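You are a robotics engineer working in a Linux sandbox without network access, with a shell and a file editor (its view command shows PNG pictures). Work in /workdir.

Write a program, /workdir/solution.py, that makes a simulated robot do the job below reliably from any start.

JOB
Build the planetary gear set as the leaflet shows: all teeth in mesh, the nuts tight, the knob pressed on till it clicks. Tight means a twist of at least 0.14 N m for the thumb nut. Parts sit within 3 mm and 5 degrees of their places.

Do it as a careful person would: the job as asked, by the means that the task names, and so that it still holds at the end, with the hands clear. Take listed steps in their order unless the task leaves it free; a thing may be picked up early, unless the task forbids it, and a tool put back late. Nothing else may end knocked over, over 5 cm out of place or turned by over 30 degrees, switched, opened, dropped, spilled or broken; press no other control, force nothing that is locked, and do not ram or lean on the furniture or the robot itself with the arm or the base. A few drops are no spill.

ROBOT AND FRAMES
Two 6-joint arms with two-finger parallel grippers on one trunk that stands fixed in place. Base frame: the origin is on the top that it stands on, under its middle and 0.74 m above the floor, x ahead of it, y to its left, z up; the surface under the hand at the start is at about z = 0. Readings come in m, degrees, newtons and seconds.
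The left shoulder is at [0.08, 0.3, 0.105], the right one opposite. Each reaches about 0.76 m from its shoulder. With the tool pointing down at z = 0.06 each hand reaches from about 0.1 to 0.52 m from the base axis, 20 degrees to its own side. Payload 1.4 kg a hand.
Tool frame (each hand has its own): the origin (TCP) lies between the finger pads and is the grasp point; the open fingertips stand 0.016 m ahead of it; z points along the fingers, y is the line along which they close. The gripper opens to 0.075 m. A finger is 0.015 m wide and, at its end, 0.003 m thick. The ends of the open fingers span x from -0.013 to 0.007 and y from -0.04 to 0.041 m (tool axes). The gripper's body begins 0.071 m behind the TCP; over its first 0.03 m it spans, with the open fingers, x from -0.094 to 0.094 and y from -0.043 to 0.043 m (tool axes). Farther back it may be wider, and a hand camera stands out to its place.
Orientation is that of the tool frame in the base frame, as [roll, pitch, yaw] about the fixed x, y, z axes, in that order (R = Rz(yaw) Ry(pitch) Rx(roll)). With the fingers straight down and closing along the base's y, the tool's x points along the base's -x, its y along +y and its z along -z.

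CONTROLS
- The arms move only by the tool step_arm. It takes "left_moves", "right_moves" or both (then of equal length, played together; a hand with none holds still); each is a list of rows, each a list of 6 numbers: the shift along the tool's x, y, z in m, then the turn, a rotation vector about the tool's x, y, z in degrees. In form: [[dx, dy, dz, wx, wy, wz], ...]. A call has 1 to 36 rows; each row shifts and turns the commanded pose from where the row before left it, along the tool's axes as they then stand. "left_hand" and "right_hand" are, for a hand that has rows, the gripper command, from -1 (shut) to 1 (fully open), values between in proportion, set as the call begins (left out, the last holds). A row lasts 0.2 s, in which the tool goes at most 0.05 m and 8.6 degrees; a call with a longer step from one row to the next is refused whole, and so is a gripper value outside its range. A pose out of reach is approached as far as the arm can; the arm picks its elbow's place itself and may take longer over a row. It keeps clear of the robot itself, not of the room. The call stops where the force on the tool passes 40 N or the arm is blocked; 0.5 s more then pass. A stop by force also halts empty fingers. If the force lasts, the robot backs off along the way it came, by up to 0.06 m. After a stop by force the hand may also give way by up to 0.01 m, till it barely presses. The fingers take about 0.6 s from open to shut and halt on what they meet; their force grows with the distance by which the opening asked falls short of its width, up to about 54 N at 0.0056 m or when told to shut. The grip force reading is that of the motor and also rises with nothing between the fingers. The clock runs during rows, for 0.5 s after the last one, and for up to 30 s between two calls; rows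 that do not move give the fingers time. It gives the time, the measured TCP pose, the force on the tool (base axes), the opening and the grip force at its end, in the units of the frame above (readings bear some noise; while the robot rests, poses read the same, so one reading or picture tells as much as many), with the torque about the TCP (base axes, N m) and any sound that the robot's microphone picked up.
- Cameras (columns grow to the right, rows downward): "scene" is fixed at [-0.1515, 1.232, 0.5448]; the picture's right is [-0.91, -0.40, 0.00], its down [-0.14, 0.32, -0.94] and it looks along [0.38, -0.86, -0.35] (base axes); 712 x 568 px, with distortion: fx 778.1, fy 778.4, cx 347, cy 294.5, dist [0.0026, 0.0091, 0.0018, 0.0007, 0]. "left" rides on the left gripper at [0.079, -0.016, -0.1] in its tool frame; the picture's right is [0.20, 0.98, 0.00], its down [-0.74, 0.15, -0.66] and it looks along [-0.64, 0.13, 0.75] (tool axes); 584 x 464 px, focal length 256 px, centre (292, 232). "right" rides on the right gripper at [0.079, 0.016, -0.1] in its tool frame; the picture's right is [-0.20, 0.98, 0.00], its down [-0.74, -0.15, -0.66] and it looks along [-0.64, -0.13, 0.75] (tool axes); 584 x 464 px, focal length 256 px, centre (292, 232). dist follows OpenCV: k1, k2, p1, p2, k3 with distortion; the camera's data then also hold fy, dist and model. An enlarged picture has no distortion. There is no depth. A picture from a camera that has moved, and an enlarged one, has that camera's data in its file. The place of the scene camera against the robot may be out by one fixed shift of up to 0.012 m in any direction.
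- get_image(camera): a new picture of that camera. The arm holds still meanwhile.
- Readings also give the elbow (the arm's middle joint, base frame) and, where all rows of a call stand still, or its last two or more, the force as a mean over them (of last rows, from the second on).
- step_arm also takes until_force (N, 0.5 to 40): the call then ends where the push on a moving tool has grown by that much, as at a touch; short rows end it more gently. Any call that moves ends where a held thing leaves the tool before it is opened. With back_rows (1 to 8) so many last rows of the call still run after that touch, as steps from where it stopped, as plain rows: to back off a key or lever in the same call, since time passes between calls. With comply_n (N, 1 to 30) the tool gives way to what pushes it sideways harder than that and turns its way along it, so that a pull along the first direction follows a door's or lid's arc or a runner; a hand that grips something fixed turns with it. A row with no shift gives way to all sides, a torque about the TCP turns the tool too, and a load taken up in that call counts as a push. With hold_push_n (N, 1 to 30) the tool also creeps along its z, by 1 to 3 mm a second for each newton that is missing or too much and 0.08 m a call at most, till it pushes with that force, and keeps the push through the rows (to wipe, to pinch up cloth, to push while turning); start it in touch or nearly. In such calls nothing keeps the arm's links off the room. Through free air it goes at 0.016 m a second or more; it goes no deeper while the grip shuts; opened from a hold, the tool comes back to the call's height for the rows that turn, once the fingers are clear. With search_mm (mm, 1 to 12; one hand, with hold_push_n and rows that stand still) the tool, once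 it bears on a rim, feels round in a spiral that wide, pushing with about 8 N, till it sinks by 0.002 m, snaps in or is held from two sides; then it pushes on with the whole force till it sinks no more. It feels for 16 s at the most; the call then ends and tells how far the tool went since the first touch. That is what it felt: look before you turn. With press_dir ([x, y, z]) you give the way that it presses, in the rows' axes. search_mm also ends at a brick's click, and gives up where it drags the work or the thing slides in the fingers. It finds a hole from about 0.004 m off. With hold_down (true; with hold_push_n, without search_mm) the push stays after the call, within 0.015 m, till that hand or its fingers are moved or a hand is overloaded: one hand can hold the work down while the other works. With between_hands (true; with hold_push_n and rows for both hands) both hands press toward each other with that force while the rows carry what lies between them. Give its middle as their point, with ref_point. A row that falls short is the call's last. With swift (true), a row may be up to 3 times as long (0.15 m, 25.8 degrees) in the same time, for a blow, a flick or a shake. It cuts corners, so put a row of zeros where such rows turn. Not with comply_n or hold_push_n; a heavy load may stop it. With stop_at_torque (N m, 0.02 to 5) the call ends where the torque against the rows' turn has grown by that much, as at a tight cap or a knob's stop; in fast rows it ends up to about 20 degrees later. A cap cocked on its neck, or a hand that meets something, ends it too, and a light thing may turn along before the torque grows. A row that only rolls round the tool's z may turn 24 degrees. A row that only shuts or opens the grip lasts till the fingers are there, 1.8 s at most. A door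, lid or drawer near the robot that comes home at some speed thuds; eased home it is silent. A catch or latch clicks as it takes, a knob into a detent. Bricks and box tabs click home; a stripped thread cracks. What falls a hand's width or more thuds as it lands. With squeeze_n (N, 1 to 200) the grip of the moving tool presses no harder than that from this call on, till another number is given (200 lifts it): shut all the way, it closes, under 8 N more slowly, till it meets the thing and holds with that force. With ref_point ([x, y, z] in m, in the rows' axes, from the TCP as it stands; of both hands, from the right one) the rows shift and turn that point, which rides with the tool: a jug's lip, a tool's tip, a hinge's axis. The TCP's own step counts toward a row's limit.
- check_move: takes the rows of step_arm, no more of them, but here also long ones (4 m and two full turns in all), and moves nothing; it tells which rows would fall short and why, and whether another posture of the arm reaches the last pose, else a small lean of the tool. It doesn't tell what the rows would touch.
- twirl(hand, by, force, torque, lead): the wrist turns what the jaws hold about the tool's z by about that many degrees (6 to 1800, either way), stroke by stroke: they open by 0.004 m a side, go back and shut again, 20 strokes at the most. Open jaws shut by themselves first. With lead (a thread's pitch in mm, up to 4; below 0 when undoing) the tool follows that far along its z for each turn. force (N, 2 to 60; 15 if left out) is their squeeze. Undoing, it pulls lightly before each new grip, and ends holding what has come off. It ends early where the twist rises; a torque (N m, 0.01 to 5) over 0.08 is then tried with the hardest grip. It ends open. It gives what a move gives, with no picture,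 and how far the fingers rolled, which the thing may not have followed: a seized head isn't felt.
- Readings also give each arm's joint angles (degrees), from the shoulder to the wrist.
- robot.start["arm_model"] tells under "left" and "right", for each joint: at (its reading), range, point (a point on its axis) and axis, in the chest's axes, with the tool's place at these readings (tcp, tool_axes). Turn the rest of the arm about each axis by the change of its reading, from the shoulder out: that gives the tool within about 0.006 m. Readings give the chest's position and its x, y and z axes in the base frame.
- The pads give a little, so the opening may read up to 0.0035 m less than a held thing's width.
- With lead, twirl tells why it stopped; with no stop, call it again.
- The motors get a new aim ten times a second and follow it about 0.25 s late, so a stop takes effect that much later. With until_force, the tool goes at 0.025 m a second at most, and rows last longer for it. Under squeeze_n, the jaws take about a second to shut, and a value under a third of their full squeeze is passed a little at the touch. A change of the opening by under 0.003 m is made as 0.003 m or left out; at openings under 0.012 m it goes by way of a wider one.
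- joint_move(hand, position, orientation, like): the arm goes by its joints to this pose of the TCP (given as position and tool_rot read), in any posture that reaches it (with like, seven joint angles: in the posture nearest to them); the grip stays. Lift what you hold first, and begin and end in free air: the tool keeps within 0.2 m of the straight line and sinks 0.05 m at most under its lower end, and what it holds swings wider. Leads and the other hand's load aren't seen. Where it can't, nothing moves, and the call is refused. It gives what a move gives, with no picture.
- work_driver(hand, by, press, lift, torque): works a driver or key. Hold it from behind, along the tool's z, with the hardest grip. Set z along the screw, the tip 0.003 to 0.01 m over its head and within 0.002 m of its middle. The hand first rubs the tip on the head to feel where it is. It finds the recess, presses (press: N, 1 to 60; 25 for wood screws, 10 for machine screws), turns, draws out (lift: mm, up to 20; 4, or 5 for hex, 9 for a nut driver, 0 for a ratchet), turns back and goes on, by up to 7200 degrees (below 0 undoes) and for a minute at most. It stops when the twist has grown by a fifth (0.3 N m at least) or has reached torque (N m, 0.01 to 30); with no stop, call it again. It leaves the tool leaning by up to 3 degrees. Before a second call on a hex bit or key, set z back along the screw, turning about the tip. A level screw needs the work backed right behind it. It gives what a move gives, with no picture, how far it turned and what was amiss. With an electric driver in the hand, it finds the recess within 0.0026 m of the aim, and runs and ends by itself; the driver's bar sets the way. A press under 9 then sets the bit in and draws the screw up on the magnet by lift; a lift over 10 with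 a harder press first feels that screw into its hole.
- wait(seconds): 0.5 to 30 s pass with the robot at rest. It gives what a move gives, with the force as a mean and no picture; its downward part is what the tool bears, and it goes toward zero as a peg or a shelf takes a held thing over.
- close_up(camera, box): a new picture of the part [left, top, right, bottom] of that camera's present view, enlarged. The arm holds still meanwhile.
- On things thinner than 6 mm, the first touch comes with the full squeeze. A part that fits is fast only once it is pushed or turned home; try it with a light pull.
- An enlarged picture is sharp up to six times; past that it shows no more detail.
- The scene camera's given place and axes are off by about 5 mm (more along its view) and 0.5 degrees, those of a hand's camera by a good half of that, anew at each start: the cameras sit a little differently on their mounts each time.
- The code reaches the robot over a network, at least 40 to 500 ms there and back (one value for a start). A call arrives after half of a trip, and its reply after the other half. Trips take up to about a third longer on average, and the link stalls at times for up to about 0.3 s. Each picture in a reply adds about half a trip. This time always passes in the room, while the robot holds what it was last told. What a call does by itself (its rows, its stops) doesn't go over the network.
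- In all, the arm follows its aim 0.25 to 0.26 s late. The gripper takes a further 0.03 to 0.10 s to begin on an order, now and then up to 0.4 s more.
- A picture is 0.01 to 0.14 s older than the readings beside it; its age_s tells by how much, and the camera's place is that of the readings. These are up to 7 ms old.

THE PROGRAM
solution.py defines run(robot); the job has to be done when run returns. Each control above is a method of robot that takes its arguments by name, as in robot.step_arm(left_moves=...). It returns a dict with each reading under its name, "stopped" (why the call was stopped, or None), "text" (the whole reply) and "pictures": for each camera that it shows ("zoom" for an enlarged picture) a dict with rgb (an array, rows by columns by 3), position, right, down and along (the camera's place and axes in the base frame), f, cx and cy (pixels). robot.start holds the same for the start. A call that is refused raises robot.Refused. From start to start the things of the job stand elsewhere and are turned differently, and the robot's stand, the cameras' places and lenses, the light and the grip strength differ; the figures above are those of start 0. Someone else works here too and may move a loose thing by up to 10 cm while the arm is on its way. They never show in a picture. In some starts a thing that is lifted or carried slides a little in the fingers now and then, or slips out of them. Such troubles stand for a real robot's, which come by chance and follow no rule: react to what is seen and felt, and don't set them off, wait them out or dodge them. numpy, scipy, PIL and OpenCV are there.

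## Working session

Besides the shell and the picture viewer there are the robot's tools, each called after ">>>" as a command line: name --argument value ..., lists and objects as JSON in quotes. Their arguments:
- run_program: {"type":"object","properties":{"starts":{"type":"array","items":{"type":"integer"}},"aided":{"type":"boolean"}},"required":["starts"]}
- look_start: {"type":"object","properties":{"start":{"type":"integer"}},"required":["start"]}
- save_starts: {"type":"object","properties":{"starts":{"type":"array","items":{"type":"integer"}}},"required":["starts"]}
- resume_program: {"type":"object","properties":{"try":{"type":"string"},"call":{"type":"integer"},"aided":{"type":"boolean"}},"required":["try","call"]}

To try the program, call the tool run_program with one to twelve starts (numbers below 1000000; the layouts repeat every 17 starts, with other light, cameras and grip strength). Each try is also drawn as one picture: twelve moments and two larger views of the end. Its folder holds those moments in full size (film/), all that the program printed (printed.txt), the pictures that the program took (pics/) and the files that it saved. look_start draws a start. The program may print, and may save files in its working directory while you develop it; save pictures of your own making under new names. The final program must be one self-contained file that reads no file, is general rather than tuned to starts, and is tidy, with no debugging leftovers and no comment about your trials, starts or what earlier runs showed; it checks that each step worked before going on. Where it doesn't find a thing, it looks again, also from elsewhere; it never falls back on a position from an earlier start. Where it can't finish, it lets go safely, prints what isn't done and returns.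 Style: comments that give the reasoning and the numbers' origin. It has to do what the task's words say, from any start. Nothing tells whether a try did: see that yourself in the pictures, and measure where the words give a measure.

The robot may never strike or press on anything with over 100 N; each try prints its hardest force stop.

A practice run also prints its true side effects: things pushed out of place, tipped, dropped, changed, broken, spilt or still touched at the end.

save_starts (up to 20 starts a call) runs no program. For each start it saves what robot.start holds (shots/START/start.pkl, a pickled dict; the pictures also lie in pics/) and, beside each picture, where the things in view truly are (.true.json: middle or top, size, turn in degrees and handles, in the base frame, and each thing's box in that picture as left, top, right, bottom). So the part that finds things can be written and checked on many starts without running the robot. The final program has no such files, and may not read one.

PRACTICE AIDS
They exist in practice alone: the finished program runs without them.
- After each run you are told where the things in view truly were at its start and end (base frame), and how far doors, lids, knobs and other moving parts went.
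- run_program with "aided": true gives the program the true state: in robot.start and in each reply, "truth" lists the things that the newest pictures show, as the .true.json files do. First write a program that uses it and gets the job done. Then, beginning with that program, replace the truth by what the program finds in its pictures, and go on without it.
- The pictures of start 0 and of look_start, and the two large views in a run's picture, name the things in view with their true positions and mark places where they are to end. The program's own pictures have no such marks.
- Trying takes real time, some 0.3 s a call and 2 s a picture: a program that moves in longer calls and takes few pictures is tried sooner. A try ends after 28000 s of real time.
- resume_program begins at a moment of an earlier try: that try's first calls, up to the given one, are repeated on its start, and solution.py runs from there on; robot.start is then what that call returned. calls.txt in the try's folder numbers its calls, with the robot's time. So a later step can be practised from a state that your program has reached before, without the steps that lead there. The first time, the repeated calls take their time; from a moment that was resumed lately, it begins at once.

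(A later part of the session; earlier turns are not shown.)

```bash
    LOG('sight', thing.shape.name, (fit.pose[:3, 3] - thing.pose[:3, 3]) * 1e3, 'z', fit.pose[2, 3] * 1e3, fit=fit)
    if fit.quality > PRESENT:
        thing.pose = levelled(fit.pose)
        return
    name, thing.votes = thing.shape.name, {}
    fit = max((fit_as(shape) for shape in PARTS if shape.colour == thing.shape.colour), key=lambda fit: fit.quality)
    if fit.quality > 0.6:
        thing.add(fit.shape, fit.pose, 10)
    else:
        thing.misses += 1
        rise(arm)
        bench.look_round(thing.place)
    raise Trouble("no %s where it was seen" % name)


def first_search(bench, arm, thing):
    """How far off a part may have been charted: that grows with the range, and the helper is less well calibrated."""
    return 0.015 + 0.05 * max(0, norm(thing.place - arm.base) - 0.45) + 0.01 * (arm is not bench.builder)


def inspect(arm):
    """Finds how the load lies in the fingers; it may have slid."""
    load = arm.load
    picture = photograph(arm, surroundings(load.shape, arm.pose @ load.pose, 0.008))
    guess = picture.tool @ load.pose
    fit = Fit(picture, load.shape, guess, leeway(load.shape, 0.001, 0.01), search=0.002)
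    slid = Fit(picture, load.shape, guess, leeway(load.shape, 0.003, 0.1), search=0.007, reach=0.003)
    LOG('held', load.shape.name, ((inv(picture.tool) @ fit.pose)[:3, 3] - load.pose[:3, 3]) * 1e3, 'lean', np.degrees(lean_of(fit.pose)), 'slid', slid.quality, ((inv(picture.tool) @ slid.pose)[:3, 3] - load.pose[:3, 3]) * 1e3, np.degrees(lean_of(slid.pose)), fit=fit)
    if slid.quality > fit.quality + 0.08:
        fit = slid
    if fit.quality < PRESENT:
        raise Trouble("the %s lies badly in the fingers" % load.shape.name)
    load.pose = inv(picture.tool) @ fit.pose


def pick(bench, arm, thing, hold, pose):
    """Takes a thing off the table, with this hold on it as if it stood at pose."""
    shape, grip, angle = thing.shape, GRIPS[thing.shape], yaw_of(inv(thing.pose) @ pose)
    LOG('==== pick', shape.name, arm.name, thing.place * 1e3, 'r', norm(thing.place - arm.base), 'tilt', np.degrees(np.pi - lean_of(hold)))
    bench.travel(arm, arm.joints(raised(pose @ hold, LOOK)), grip.width + PLAY)
    for search, height in ((first_search(bench, arm, thing), shape.height - grip.height + 0.005), (0.003, 0)):
        sight(bench, arm, thing, search)
        pose = thing.pose @ turn(2, angle) if shape is CARRIER else standing(*thing.pose[:3, 3], yaw_of(pose))
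        if height and not table_stations(bench, arm, thing, hold, [standing(*thing.place, 0, yaw_of(pose))], -0.002):
            raise Trouble("the %s has to be taken another way" % shape.name)
        arm.glide(raised(pose @ hold, height))
    arm.settle(pose @ hold, 0.001, 0.001, 3)
    LOG('at grasp', (arm.pose[:3, 3] - (pose @ hold)[:3, 3]) * 1e3, arm.force)
    arm.grip(0)
    LOG('closed', arm.width * 1e3, (arm.pose[:3, 3] - (pose @ hold)[:3, 3]) * 1e3, arm.force)
    if not -0.0045 < arm.width - grip.width < 0.002:  # the pads give by up to 3.5 mm
        arm.grip(grip.width + PLAY)
        raise Trouble("the fingers did not close on the %s as they should" % shape.name)
    arm.load = Thing(shape, inv(arm.pose) @ thing.pose)
    arm.load.pose[1, 3] = inv(hold)[1, 3]  # the fingers have drawn it to their middle
    arm.load.origin = thing.pose
    bench.loose.remove(thing)
    bench.stale = True
    arm.glide(raised(arm.pose, LOOK))
    inspect(arm)


def put_down(bench, arm, pose):
    """Stands the load on the table, feeling for its top."""
    load = arm.load
    LOG('==== put down', load.shape.name, pose[:3, 3] * 1e3)
    bench.travel(arm, arm.joints(raised(pose @ inv(load.pose), LOOK)))
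    with contextlib.suppress(Trouble):
        inspect(arm)
    arm.glide(raised(pose @ inv(load.pose), 0.012))
    arm.settle(raised(pose @ inv(load.pose), 0.012), 0.003, 0.003, 2)
    arm.sink(0.03)
    arm.ease()
    thing, arm.load = Thing(load.shape, pose), None
    thing.add(load.shape, arm.pose @ load.pose, 10)
    bench.loose.append(thing)
    arm.grip(GRIPS[load.shape].width + PLAY)
    arm.glide(raised(arm.pose, LOOK))


def rise(arm):
    """Draws the hand up till it and its load are above the posts, or as far as it can: straight up if possible."""
    lowest = act(arm.pose, [(0, 0, TIP)] + ([arm.load.pose[:3, 3]] if arm.load else []))[:, 2].min()
    for share, slant in itertools.product((1, 0.6, 0.3), (0, 0.5, 1.5)):
        path = arm.line_to(raised(arm.pose, share * (ENTRY - lowest), slant))
        if lowest < ENTRY - 0.005 and all(q is not None for q in path):
            arm.follow(path, 0.015, 1)
            return


# ---------------------------------------------------------------- getting a part within easy reach


def grasps(bench, arm, things, tilt, holds, tried):
    """Ways (arm, thing, hold, pose) to take one of these things at this tilt, unless that failed before."""
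    for thing, hold in itertools.product(sorted(things, key=lambda thing: norm(thing.place - arm.base)), holds):
        key = arm.name, *thing.place.round(2), tilt
        if key not in tried:
            for pose in table_stations(bench, arm, thing, hold, turned(thing.shape, standing(*thing.place, 0, yaw_of(thing.pose))))[:1]:
                yield key, (arm, thing, hold, pose)


def staging(bench, arm, thing, hold, mounting):
    """A pose on bare wood, apart from everything, where this arm can put the thing and the builder can take it."""
    places = bench.builder.base + grid(0.44, 0.02)
    reach, radius = norm(places - bench.builder.base, axis=1), thing.shape.radius
    footprint = np.vstack([circle(radius + 0.02, 12), circle(radius / 2, 6)])
    fit = (bench.table.shares(places[:, None] + footprint)[..., 0].min(1) > 0.6) & (reach > 0.17) & (reach < 0.5)
    for other in bench.around() + [Thing(STAND, bench.stand)]:
        fit &= norm(places - other.place, axis=1) > radius + other.shape.radius + 0.025
    cost = np.abs(reach - 0.3) + 0.6 * np.abs(norm(places - arm.base, axis=1) - 0.3) + 0.2 * norm(places - thing.place, axis=1)
    for place in places[fit][np.argsort(cost[fit])][:120:3]:
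        for pose in table_stations(bench, arm, thing, hold, turned(thing.shape, standing(*place)), 0.008)[:2]:
            if any(next(grasps(bench, bench.builder, [Thing(thing.shape, pose)], tilt, holds, ()), None) for tilt, holds in mounting):
                return pose
    return None


def relay(bench, things, mounting, tried):
    """Moves one of these things to where the builder can take it with a mounting hold; tells whether it could."""
    helper = bench.other(bench.builder)
    choices = sorted(itertools.product(TILTS, bench.arms), key=lambda choice: abs(choice[0]) + rad(15) * (choice[1] is helper))
    for tilt, arm in choices:
        for key, (_, thing, hold, pose) in grasps(bench, arm, things, tilt, GRIPS[things[0].shape].holds(tilt), tried):
            if bench.stale:
                bench.table, bench.stale = TableMap(), False
                bench.notice(bench.sweep(bench.builder))
                return True
            spot = staging(bench, arm, thing, hold, mounting)
            if spot is not None:
                tried.add(key)
                pick(bench, arm, thing, hold, pose)
                # The spot was planned for the hold, whereas the load's frame goes with its teeth.
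                put_down(bench, arm, levelled(spot @ hold @ arm.load.pose))
                return True
    return False


def rake(bench, thing, tried):
    """Draws in a thing that lies beyond any grasp; tells whether it could.

    The shut fingers reach farthest on their side, with the camera out of the table's way. They hook the ring
    inside its wall and the carrier in its hole, and bear on the middle of anything else.
    """
    arm = min(bench.arms, key=lambda arm: norm(arm.base - thing.place))
    bearing = bearing_of(thing.place - arm.base)
    hook = {RING: (-0.046, 0, 0.008), CARRIER: (0, 0, 0.004)}.get(thing.shape, (0, 0, thing.shape.height))
    if norm(thing.place - arm.base) < 0.55:
        return False
    for pull, tilt, swerve, roll in itertools.product((0.1, 0.06, 0.03), rad([45, 50, 55, 60, 64]), rad([0, 25, -25]), (1, -1)):
        key, pose = (*thing.place.round(2), tilt), standing(*thing.place, 0, bearing)
        hold = hand_pose(hook, 0, tilt) @ turn(2, roll * TAU / 4) @ shift(0, 0, -TIP)
        way = polar(-pull, bearing + swerve)
        room = bench.room(arm, 0, Thing(thing.shape, inv(hold) @ inv(pose) @ thing.pose), thing)
        poses = [shift(*share * way, 0) @ pose for share in np.linspace(0, 1, 5)]
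        if key not in tried and len(stations(room, poses, hold, (0, 0.02, LOOK), 0.8, 0.003, 0.01)) == len(poses):
            break
    else:
        return False
    tried.add(key)
    LOG('==== rake', thing.shape.name, thing.place * 1e3, pull, np.degrees([tilt, swerve]), roll)
    bench.travel(arm, arm.joints(raised(pose @ hold, LOOK, 0.8)), 0)
    for search, height in ((first_search(bench, arm, thing), 0.02), (0.004, 0.012)):
        sight(bench, arm, thing, search)
        tool = standing(*thing.pose[:3, 3], bearing) @ hold
        arm.glide(raised(tool, height, 0))
    arm.settle(raised(tool, 0.012, 0), 0.002, 0.003, 3)
    arm.sink(0.012 if hook[2] < thing.shape.height else 0.02)
    start = arm.pose
    arm.glide(shift(*way, 0) @ start, 0.008)
    LOG('raked', (arm.pose[:3, 3] - start[:3, 3]) * 1e3, arm.force)
    thing.pose, thing.votes, bench.stale = shift(*way, 0) @ thing.pose, {}, True
    arm.ease()
    rise(arm)
    bench.look_round(thing.place)
    return True


def make_way(bench, thing, tried):
    """Moves the nearest neighbour, on the robot's side if there is one, away from a thing that can't be got at."""
    toward = (bench.builder.base - thing.place) / norm(bench.builder.base - thing.place)
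    for other in sorted(bench.around(thing), key=lambda other: norm(other.place - thing.place - 0.08 * toward))[:3]:
        mounting = [(tilt, GRIPS[other.shape].holds(tilt)) for tilt in MOUNT_TILTS]
        if norm(other.place - thing.place) < 0.3 and other.weight > 0.1 and relay(bench, [other], mounting, tried):
            return True
    return False


def fetch(bench, shape, seat, count, tried):
    """One move toward having a part in the builder's hand, held so that it can go to the seat; count are left."""
    things = [thing for thing in bench.around() if thing.shape is shape]
    things = sorted(things, key=lambda thing: (thing.misses, -thing.weight))[:count]
    mounting = [(tilt, [hold for hold in GRIPS[shape].holds(tilt) if stand_stations(bench, shape, hold, seat)]) for tilt in MOUNT_TILTS]
    if things and things[0].misses < 2 + len(tried) % 2:
        for tilt, holds in mounting:
            for key, way in grasps(bench, bench.builder, things, tilt, holds, tried):
                tried.add(key)
                pick(bench, *way)
                return
        if relay(bench, things, mounting, tried) or any(rake(bench, thing, tried) for thing in things):
            return
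        if any(make_way(bench, thing, tried) for thing in things):
            return
    bench.search(sum(key[0] == "search" for key in tried))
    tried.add(("search", len(tried)))
E
cat > src/80_build.py <<'E'


# ---------------------------------------------------------------- building

NUT_START, NUT_SEAT, PITCH = 0.071, 0.064, 0.00125  # a nut's foot where its thread begins and ends
NUT_OPENING = 0.038


def rock(arm, radius):
    """Rocks the load by half a tooth either way and leads it round a small circle, so that it finds its way in."""
    start, pivot = arm.pose, shift(*(arm.pose @ arm.load.pose)[:3, 3])
    swing, path = min(0.25, 0.004 / arm.load.shape.radius), []
    for phase in np.linspace(0, 2 * TAU, 17)[1:]:
        aside = shift(*polar(radius * (phase < 2 * TAU), phase), 0)
        path.append(arm.joints(aside @ pivot @ turn(2, swing * np.sin(0.75 * phase)) @ inv(pivot) @ start, rad(-2)))
    arm.follow(path, 0.004, 2)


def work_down(arm, stand, goal, enough):
    """Lowers the load toward the height goal, rocking it where it is held up; tells whether it got below enough."""
    def height():
        return (inv(stand) @ arm.pose @ arm.load.pose)[2, 3]

    for radius in (0, 0.0012, 0.0022, 0.0022):
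        if radius:
            rock(arm, radius)
            LOG('  rocked', radius * 1e3, height() * 1e3, arm.force)
        if arm.force[2] < 3 or not radius:
            arm.sink(height() - goal)
        if height() < enough:
            return True
    return False


def see_on_stand(bench, arm, shape, pose, margin=0.008):
    picture = photograph(arm, surroundings(shape, pose, margin))
    cover = [group for group in bench.work() if norm(group[1][:3, 3] - pose[:3, 3]) > 0.012 or group[0] is not shape.solids]
    fit = fit_any_turn(picture, shape, pose, leeway(shape, 0.002, 0.01), cover, 0.003)
    LOG('seen', shape.name, to_vector(inv(pose) @ fit.pose)[:3] * 1e3, 'z', fit.pose[2, 3] * 1e3, fit=fit)
    return fit


def mount(bench, seat, gates):
    """Brings the builder's load to its seat, and lets it go. Gates are the heights at which it can catch."""
    arm, shape, level = bench.builder, bench.builder.load.shape, seat[2, 3]
    poses = stand_stations(bench, shape, inv(arm.load.pose), seat, -0.003)
    if not poses:
        raise Trouble("the %s can't be put on as it is held" % shape.name)
    seat, stand = inv(bench.stand) @ poses[0], bench.stand

    def at(height):
        return stand @ shift(0, 0, height - level) @ seat @ inv(arm.load.pose)

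    bench.travel(arm, arm.joints(at(ENTRY)))
    stand = bench.view_stand(arm)
    inspect(arm)
    for gate in gates:
        for _ in range(3):
            if (inv(stand) @ arm.pose @ arm.load.pose)[2, 3] > gate + 0.002:
                if gate < POST_TOP - 0.015:
                    arm.glide(at(gate + 0.008), 0.01)
                    stand = bench.view_stand(arm)
                    inspect(arm)
                arm.settle(at(gate + 0.004), 0.0006, 0.0015)
            LOG('gate', gate * 1e3, (inv(stand @ seat) @ arm.pose @ arm.load.pose)[:3, 3] * 1e3 + (0, 0, level * 1e3), arm.force)
            if work_down(arm, stand, max(gate - 0.006, level), gate - 0.0035):
                break
            arm.ease()
            arm.glide(at(gate + 0.012), 0.01)
            stand = bench.view_stand(arm)
            inspect(arm)
        else:
            raise Trouble("the %s does not go on" % shape.name)
    if not work_down(arm, stand, level, level + 0.003):
        raise Trouble("the %s does not go down" % shape.name)
    arm.ease()
    LOG('seat', level * 1e3, (inv(stand @ seat) @ arm.pose @ arm.load.pose)[:3, 3] * 1e3, arm.force, arm.torque * 100)
    arm.load = None
    arm.grip(GRIPS[shape].width + RELEASE)
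    arm.glide(shift(0, 0, ENTRY - level - GRIPS[shape].height) @ arm.pose)


def seated(bench, shape, seat):
    """Whether a part of this kind is seen on its seat, from where the hand is or else from elsewhere."""
    arm = bench.builder
    for attempt in range(3):
        if attempt:
            bench.look_at(arm, (bench.stand @ seat)[:2, 3])
        stand = bench.view_stand(arm)
        fit = see_on_stand(bench, arm, shape, stand @ seat)
        found = inv(stand) @ fit.pose
        if fit.quality > PRESENT and norm(found[:3, 3] - seat[:3, 3]) < 0.003:
            bench.built.append(Thing(shape, standing(*seat[:3, 3], yaw_of(found))))
            return True
    return False


def recover(bench, trouble):
    """Gets the hands clear and empty after trouble, and finds what went astray."""
    for arm in bench.arms:
        lost = arm.load and arm.width < 0.004
        place = arm.pose[:2, 3]
        if lost:
            arm.load = None
        arm.ease()
        rise(arm)
        if arm.load:
            put_down(bench, arm, arm.load.origin)
        if lost:
            bench.look_round(place)
    if isinstance(trouble, Astray):
        bench.find_stand()


def persist(bench, task, tries):
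    """Repeats a task, with a recovery after any trouble, until it tells that it is done."""
    for _ in range(tries):
        try:
            if task():
                return
        except Trouble as trouble:
            print("Trying again:", trouble)
            LOG('TROUBLE', str(trouble))
            with contextlib.suppress(Trouble):
                recover(bench, trouble)
    raise Trouble("it did not work out in %d tries" % tries)


def install(bench, shape, seat, gates, count):
    tried, unseen = set(), []

    def task():
        if not unseen and not bench.builder.load:
            fetch(bench, shape, seat, count, tried)
        if bench.builder.load:
            mount(bench, seat, gates)
            unseen.append(seat)
        if unseen:
            done = seated(bench, shape, seat)
            unseen.clear()
            return done
        return False

    persist(bench, task, 16)


def swing(bench, nut):
    """The longest turn that the hand can make round a nut: its hold, and its yaws, clockwise."""
    room, best = bench.room(bench.builder, NUT_OPENING), (0, None, [])
    yaws = bearing_of(nut[:2, 3] - bench.builder.base) - rad(np.arange(-150, 151, 7.5))
    for tilt in MOUNT_TILTS:
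        hold = GRIPS[NUT].holds(tilt)[0]
        free = [bool(stations(room, [standing(*nut[:2, 3], NUT_SEAT, yaw)], hold, (0, 0.01), 0, 0.001, 0.002)) for yaw in yaws]
        for is_free, run in itertools.groupby(zip(free, yaws), key=lambda pair: pair[0]):
            run = [yaw for _, yaw in run]
            best = max(best, (is_free * (len(run) - 10 * tilt), hold, run), key=lambda choice: choice[0])
    if len(best[2]) < 4:
        raise Trouble("the hand has no room to turn the nut")
    return best[1:]


def screw(bench, thing):
    """Runs a nut down and tightens it, stroke by stroke; tells whether it is tight.

    Its twist grows to 0.2 N m within some 20 degrees of meeting the carrier, and steeply after that. The reading
    is good to 0.1 N m, so 0.35 N m read is safely over the 0.14 N m asked for.
    """
    arm, nut = bench.builder, bench.stand @ thing.pose
    hold, yaws = swing(bench, nut)
    LOG('==== screw', len(yaws) * 7.5, np.degrees(np.pi - lean_of(hold)))

    def at(yaw, height=0.0):
        return standing(*nut[:2, 3], nut[2, 3] + height, yaw) @ hold

    above = [yaw for yaw in yaws if arm.joints(at(yaw, 0.018)) is not None]
    yaw = above[0] if above else yaws[0]
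    bench.travel(arm, arm.joints(at(yaw, 0.018)), NUT_OPENING)
    nut = bench.view_stand(arm) @ thing.pose
    arm.glide(at(yaw, 0.003))
    for _ in range(int(1.5 * (NUT_START - NUT_SEAT) / PITCH * TAU / (yaws[0] - yaws[-1])) + 3):
        arm.follow([arm.joints(at(back, 0.001), rad(-2)) for back in yaws[::-1] if back >= yaw], rest=1)
        fit = see_on_stand(bench, arm, NUT, nut, 0.006)
        if fit.quality < PRESENT:
            raise Astray("the nut is not where it was")
        nut = levelled(fit.pose)
        thing.pose[2, 3] = nut[2, 3]
        arm.settle(at(yaws[0]), 0.001, 0.0015, 3)
        arm.grip(0)
        if arm.width < GRIPS[NUT].width - 0.004:
            arm.grip(NUT_OPENING)
            raise Trouble("the fingers missed the nut")
        # The stroke leans on the nut by a millimetre, so that its thread takes.
        stroke = [arm.joints(at(yaw, PITCH * (yaw - yaws[0]) / TAU - 0.001), rad(-2)) for yaw in yaws[1:]]
        try:
            stopped = arm.follow(stroke, expected="torque", stop_at_torque=0.15)
            LOG('stroke', stopped, np.degrees(wrap(yaw_of(arm.pose @ inv(hold)) - yaws[-1])), (arm.pose @ inv(hold) - nut)[:3, 3] * 1e3, arm.force, arm.torque * 100)
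            tight = stopped and nut[2, 3] < NUT_SEAT + 0.003 and twist(arm, nut)
        finally:
            arm.grip(NUT_OPENING)
        yaw = yaws[0] + wrap(yaw_of(arm.pose @ inv(hold)) - yaws[0] + np.pi - 0.5) - np.pi + 0.5
        if tight:
            fit = see_on_stand(bench, arm, NUT, nut, 0.006)
            thing.pose[2, 3] = NUT_SEAT
            rise(arm)
            return fit.quality > PRESENT and fit.pose[2, 3] < NUT_SEAT + 0.0025
    rise(arm)
    return False


def twist(arm, nut):
    """Turns the held nut on in small steps; tells whether the twist got to the full amount."""
    pivot = shift(*nut[:3, 3])
    for _ in range(12):
        q = arm.joints(pivot @ turn(2, rad(-3)) @ inv(pivot) @ arm.pose, rad(1))
        if q is None:
            break
        arm.follow([q], rest=2)
        LOG('  twist', arm.torque * 100, arm.force, arm.width * 1e3)
        if arm.torque[2] > 0.35:
            return True
    return False


def press(bench, thing):
    """Presses on the middle of the knob with the shut fingertips; tells whether it clicked."""
    arm, knob = bench.builder, bench.stand @ thing.pose
    room, tips = bench.room(arm, 0), Grip(0, KNOB.height + 0.002)
    ways = [(pose, hold) for tilt in TILTS for hold in tips.holds(tilt)
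            for pose in stations(room, turned(KNOB, knob), hold, (0, 0.012), 0, 0.0005, 0.002)[:1]]
    if not ways:
        raise Trouble("the knob is out of reach")
    pose, hold = ways[0]
    bench.travel(arm, arm.joints(raised(pose @ hold, 0.012, 0)), 0)
    fit = see_on_stand(bench, arm, KNOB, bench.view_stand(arm) @ thing.pose)
    if fit.quality < PRESENT:
        raise Astray("the knob is not where it was")
    tool = standing(*fit.pose[:3, 3], yaw_of(pose)) @ hold
    arm.settle(raised(tool, 0.003, 0), 0.001, 0.002)
    for _ in range(20):
        # Each leg adds 3 to 5 N, and sets the yielding wrist upright again. The robot itself stops at 40 N.
        stopped = arm.glide(raised(tool, arm.pose[2, 3] - tool[2, 3] - 0.005, 0), 0.003, 2, expected="force")
        LOG('  press', (arm.pose[:3, 3] - tool[:3, 3]) * 1e3, arm.force, arm.heard)
        if stopped or clicked(arm):
            break
    arm.ease()
    arm.glide(raised(tool, 0.012, 0), 0.005)
    return clicked(arm)


def clicked(arm):
    return "snap" in arm.heard or "click" in arm.heard


# The leaflet's steps: the part, its seats, the height of its foot there, and the heights at which it can catch
# on the way down (the top of a post, of a bearing, of the middle pin, of the planets' teeth, of the carrier, of the sun).
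MIDDLE = np.zeros((1, 2))
STEPS = [
    (SHORT, POSTS, DISC_TOP, [POST_TOP]),
    (BEARING, POSTS, 0.022, [POST_TOP]),
    (PLANET, POSTS, 0.022, [0.029]),
    (SUN, MIDDLE, 0.022, [PIN_TOP, 0.034]),
    (RING, MIDDLE, 0.022, [0.034]),
    (LONG, POSTS, 0.029, [POST_TOP]),
    (CARRIER, MIDDLE, 0.055, [POST_TOP]),
    (NUT, POSTS, NUT_START, [POST_TOP]),
    (KNOB, MIDDLE, 0.053, [0.063, 0.060]),
]


def build(bench, shape, places, level, gates):
    for number, place in enumerate(places):
        bench.builder.heard = ""
        install(bench, shape, shift(*place, level), gates, len(places) - number)
        thing = bench.built[-1]
        if shape is NUT:
            persist(bench, lambda: screw(bench, thing), 4)
        if shape is KNOB:
            persist(bench, lambda: clicked(bench.builder) or press(bench, thing), 4)


def withdraw(bench):
    """Puts down whatever is still held, and parks the arms."""
    with contextlib.suppress(Trouble):
        recover(bench, None)
    for arm in bench.arms:
        with contextlib.suppress(Trouble):
            bench.park(arm)


def run(robot):
    bench, steps = Bench(robot), list(STEPS)
    try:
        bench.survey()
        while steps:
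            build(bench, *steps[0])
            steps.pop(0)
        print("The gear set is built: nuts tight, knob clicked on.")
    except Trouble as trouble:
        print("Not done: %s (%s)." % (", ".join(step[0].name for step in steps), trouble))
    if bench.stand is not None:
        withdraw(bench)
E
sh build.sh; python -c "import main"
```

```text
(no output)
```

```bash
cd /workdir/dev; ls; wc -l src/*.py; cat build.sh; cat src/00*.py src/10_math.py src/20_arm.py
```

```text
__pycache__
a.png
b.png
base.py
build.sh
cal.pkl
calib.pkl
dims.py
evalsv.py
exp.py
fit0.py
harness.py
k3.py
kin.py
kinerr.py
kinerr2.py
kinerr_g.py
last.sh
lay.py
layouts.pkl
ld.py
m0.png
m12.png
m6.png
main.py
maps.pkl
mklay.py
mktruth.py
mont.py
old
rec.py
show.py
src
standfit.py
survey.py
sv.py
t.py
truth.pkl
  105 src/10_math.py
  167 src/20_arm.py
  253 src/30_shapes.py
  177 src/40_vision.py
  105 src/45_blobs.py
  134 src/50_bench.py
   74 src/55_calib.py
  180 src/60_world.py
  293 src/70_handle.py
  301 src/80_build.py
 1789 total
cat /workdir/dev/src/*.py > /workdir/dev/main.py
import contextlib
import itertools

import cv2
import numpy as np
from scipy.optimize import least_squares
from scipy.spatial import ConvexHull
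from scipy.spatial.transform import Rotation

# ---------------------------------------------------------------- poses (4 x 4 matrices)

rad, norm = np.radians, np.linalg.norm
TAU = 2 * np.pi
UP = np.array([0.0, 0.0, 1.0])


def frame(rotation=np.eye(3), position=(0, 0, 0)):
    pose = np.eye(4)
    pose[:3, :3], pose[:3, 3] = rotation, position
    return pose


def shift(x, y, z):
    return frame(position=(x, y, z))


def turn(axis, angle):
    """Rotation about axis number 0, 1 or 2."""
    pose, i, j = np.eye(4), (axis + 1) % 3, (axis + 2) % 3
    pose[i, i] = pose[j, j] = np.cos(angle)
    pose[j, i] = np.sin(angle)
    pose[i, j] = -pose[j, i]
    return pose


def inv(pose):
    return frame(pose[:3, :3].T, -pose[:3, 3] @ pose[:3, :3])


def act(pose, points):
    return np.asarray(points) @ pose[:3, :3].T + pose[:3, 3]


def to_pose(vector):
    """Pose from a shift and a rotation vector."""
    return frame(cv2.Rodrigues(np.array(vector[3:], float))[0], vector[:3])


def to_vector(pose):
    return np.r_[pose[:3, 3], Rotation.from_matrix(pose[:3, :3]).as_rotvec()]


def standing(x, y, z=0.0, yaw=0.0):
    return shift(x, y, z) @ turn(2, yaw)


def yaw_of(pose):
    return np.arctan2(pose[1, 0], pose[0, 0])


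def lean_of(pose):
    """Angle between the z axis of the pose and the vertical."""
    return np.arccos(np.clip(pose[2, 2], -1, 1))


def bearing_of(vector):
    return np.arctan2(vector[1], vector[0])


def polar(radius, angle):
    return np.stack([radius * np.cos(angle), radius * np.sin(angle)], -1)


def wrap(angle, period=TAU):
    return (angle + period / 2) % period - period / 2


def levelled(pose):
    return standing(*pose[:3, 3], yaw_of(pose))


def grid(span, step):
    return np.array(list(itertools.product(np.arange(-span, span + step / 2, step), repeat=2)))


def between(start, end, share):
    return start @ to_pose(share * to_vector(inv(start) @ end))


def hand_pose(position, yaw, tilt=0.0):
    """Fingers down, the camera looking toward yaw; a tilt swings the fingers that way too, the pads staying upright."""
    return standing(*position, yaw) @ turn(1, np.pi - tilt)


def LOG(*words, **more):
    pass


class Trouble(Exception):
    """A step did not work out."""


class Astray(Trouble):
    """The stand is not where it was."""


# ---------------------------------------------------------------- the arms
# Link lengths and joint ranges are those of robot.start["arm_model"]; side is +1 for left, -1 for right.

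UPPER_ARM, FOREARM, WRIST_LINK, HAND = 0.264, (0.245, 0.06), 0.074, (0.1663, -0.044)
# The elbow is straight at 14 degrees; it is kept from there, where the arm can't be steered.
RANGES = rad([[-148, 173], [-88, 118], [24, 175], [-88, 88], [2, 178], [-118, 118]])
TIP = 0.016  # fingertips ahead of the TCP
FULL_OPENING = 0.075


def links(side, q):
    """Frames of shoulder, elbow, forearm end, wrist and tool."""
    shoulder = standing(0.06, 0.3 * side, 0.105, -side * q[0]) @ shift(0.02, 0, 0) @ turn(1, q[1])
    elbow = shoulder @ shift(0, 0, UPPER_ARM) @ turn(1, q[2] - np.pi / 2)
    end = elbow @ shift(FOREARM[0], 0, FOREARM[1]) @ turn(1, q[3])
    wrist = end @ shift(WRIST_LINK, 0, 0) @ turn(2, side * (q[4] - np.pi / 2))
    tool = wrist @ turn(0, -side * q[5]) @ shift(HAND[0], 0, HAND[1]) @ turn(1, np.pi / 2)
    return shoulder, elbow, end, wrist, tool


def forward(side, q):
    return links(side, q)[-1]


def inverse(side, tool):
    """Joint angles with the elbow up, or None beyond the stretched arm."""
    wrist = act(tool, (HAND[1], 0, -HAND[0])) - (0.06, 0.3 * side, 0.105)
    azimuth = bearing_of(wrist)
    hand = turn(2, -azimuth) @ tool @ turn(1, -np.pi / 2)
    pitch = wrap(np.arctan2(-hand[2, 0], hand[0, 0]) - np.pi / 2) + np.pi / 2
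    out, up = norm(wrist[:2]) - 0.02 - WRIST_LINK * np.cos(pitch), wrist[2] + WRIST_LINK * np.sin(pitch)
    a, b, c = UPPER_ARM, np.hypot(*FOREARM), np.hypot(out, up)
    if not a - b < c < a + b:
        return None
    q2 = np.arctan2(out, up) - np.arccos((a * a + c * c - b * b) / (2 * a * c))
    q3 = np.pi - np.arccos((a * a + b * b - c * c) / (2 * a * b)) + np.arctan2(FOREARM[1], FOREARM[0])
    return np.array([-side * azimuth, q2, q3, pitch - q2 - q3 + np.pi / 2,
                     np.pi / 2 + side * np.arcsin(np.clip(hand[1, 0], -1, 1)),
                     -side * np.arctan2(-hand[1, 2], hand[1, 1])])


def camera_frame(shot):
    axes = np.array([shot["right"], shot["down"], shot["along"]]).T
    return frame(Rotation.from_matrix(axes).as_matrix(), shot["position"])


class Arm:
    """One arm. Joint angles q are as read; poses are true ones, as far as the calibration knows them."""

    def __init__(self, robot, name):
        self.robot, self.name = robot, name
        self.side = 1 if name == "left" else -1
        self.base = np.array([0.06, 0.3 * self.side])
        self.offset, self.skew = np.zeros(6), np.eye(4)
        self.load = None  # the Thing in the fingers, with its pose in the tool's frame
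        self.heard = ""
        self.note(robot.start)
        self.given_mount = inv(forward(self.side, self.q)) @ camera_frame(robot.start["pictures"][name])
        self.mount, self.mount_quality = self.given_mount, 0.5

    def note(self, reply):
        def reading(key):
            return reply[self.name + "_" + key]
        rotation = Rotation.from_euler("xyz", reading("tool_rot"), degrees=True).as_matrix()
        self.q = inverse(self.side, frame(rotation, reading("position")))
        if self.q is None:
            self.q = rad(np.delete(reading("joint angles"), 2))
        self.width = reading("grip_width")
        self.force = np.array(reply.get(self.name + "_mean force", reading("force")))
        self.torque = np.array(reading("wrist_torque"))
        self.heard += str(reply.get("heard", ""))
        self.reply = reply

    def pose_at(self, q):
        return forward(self.side, q + self.offset) @ self.skew

    @property
    def pose(self):
        return self.pose_at(self.q)

    @property
    def camera(self):
        return self.pose @ self.mount

    def joints(self, pose, spare=rad(3)):
        """Joint readings that give this pose, or None if a joint would come closer to its stop than spare."""
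        q = inverse(self.side, pose @ inv(self.skew))
        if q is None:
            return None
        q = q - self.offset
        return q if np.all((q > RANGES[:, 0] + spare) & (q < RANGES[:, 1] - spare)) else None

    def step(self, rows, opening=None, expected=None, **options):
        """Plays rows. Tells whether the expected kind of stop came; any other stop is trouble."""
        options[self.name + "_moves"] = np.array(rows, float).tolist()
        if opening is not None:
            options[self.name + "_hand"] = float(np.clip(2 * opening / FULL_OPENING - 1, -1, 1))
        try:
            reply = self.robot.step_arm(**options)
        except self.robot.Refused as refusal:
            raise Trouble("a move was refused: %s" % refusal)
        self.note(reply)
        if self.load and self.width < 0.004:
            raise Trouble("the %s slipped out" % self.load.shape.name)
        if reply["stopped"] and not (expected and expected in reply["stopped"]):
            raise Trouble(reply["stopped"])
        return bool(reply["stopped"])

    def rows(self, path, stride):
        """Rows along straight joint-space legs, none longer than stride or 8 degrees."""
        rows, start = [], self.q
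        for end in path:
            count = 1
            while True:
                poses = [forward(self.side, start + (end - start) * k / count) for k in range(count + 1)]
                leg = [to_vector(inv(a) @ b) for a, b in zip(poses, poses[1:])]
                excess = max(max(norm(row[:3]) / stride, norm(row[3:]) / rad(8)) for row in leg)
                if excess <= 1:
                    break
                count = max(count + 1, int(count * excess))
            rows += [np.r_[row[:3], np.degrees(row[3:])] for row in leg]
            start = end
        return rows

    def follow(self, path, stride=0.04, rest=0, **options):
        """Plays a path of joint angles, then rest still rows."""
        if any(q is None for q in path):
            raise Trouble("the %s arm can't reach" % self.name)
        rows = self.rows(path, stride) + [np.zeros(6)] * rest
        return any(self.step(rows[first:first + 36], **options) for first in range(0, len(rows), 36))

    def line_to(self, pose):
        """Joint angles along the straight way from here to a pose."""
        start = self.pose
        count = 1 + int(norm(pose[:3, 3] - start[:3, 3]) / 0.015 + norm(to_vector(inv(start) @ pose)[3:]) / 0.1)
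        return [self.joints(between(start, pose, (k + 1) / count), rad(-2)) for k in range(count)]

    def glide(self, pose, stride=0.015, rest=1, **options):
        return self.follow(self.line_to(pose), stride, rest, **options)

    def settle(self, pose, sideways, upward, tries=5):
        """The joints' friction leaves the hand a little off its aim: the rest is commanded until it is there."""
        for _ in range(tries):
            miss = pose[:3, 3] - self.pose[:3, 3]
            if norm(miss[:2]) < sideways and abs(miss[2]) < upward and norm(to_vector(inv(pose) @ self.pose)[3:]) < rad(0.7):
                return
            self.glide(pose)

    def sink(self, depth):
        """Goes straight down by depth, or till it bears on something: free, the hand trails by 5 mm at most."""
        goal, owed = self.pose[2, 3] - depth, 0
        while self.pose[2, 3] > goal + 0.001 and owed < 0.005:
            aim = shift(0, 0, -min(self.pose[2, 3] - goal + 0.001, 0.012)) @ self.pose
            self.glide(aim, 0.005, 2)
            owed += self.pose[2, 3] - aim[2, 3]
            LOG('  sink', (self.pose[2, 3] - goal) * 1e3, 'owed', owed * 1e3, self.force)

    def ease(self):
        """Takes a downward push off. The arm yields 1 to 2 mm for each newton, so this never lifts it clear."""
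        for _ in range(5):
            if self.force[2] < 3.5:
                return
            self.glide(shift(0, 0, 0.0008 * self.force[2]) @ self.pose, 0.005, 2)

    def grip(self, opening):
        self.step(np.zeros((3, 6)), opening)cat: 'src/00*.py': No such file or directory
```

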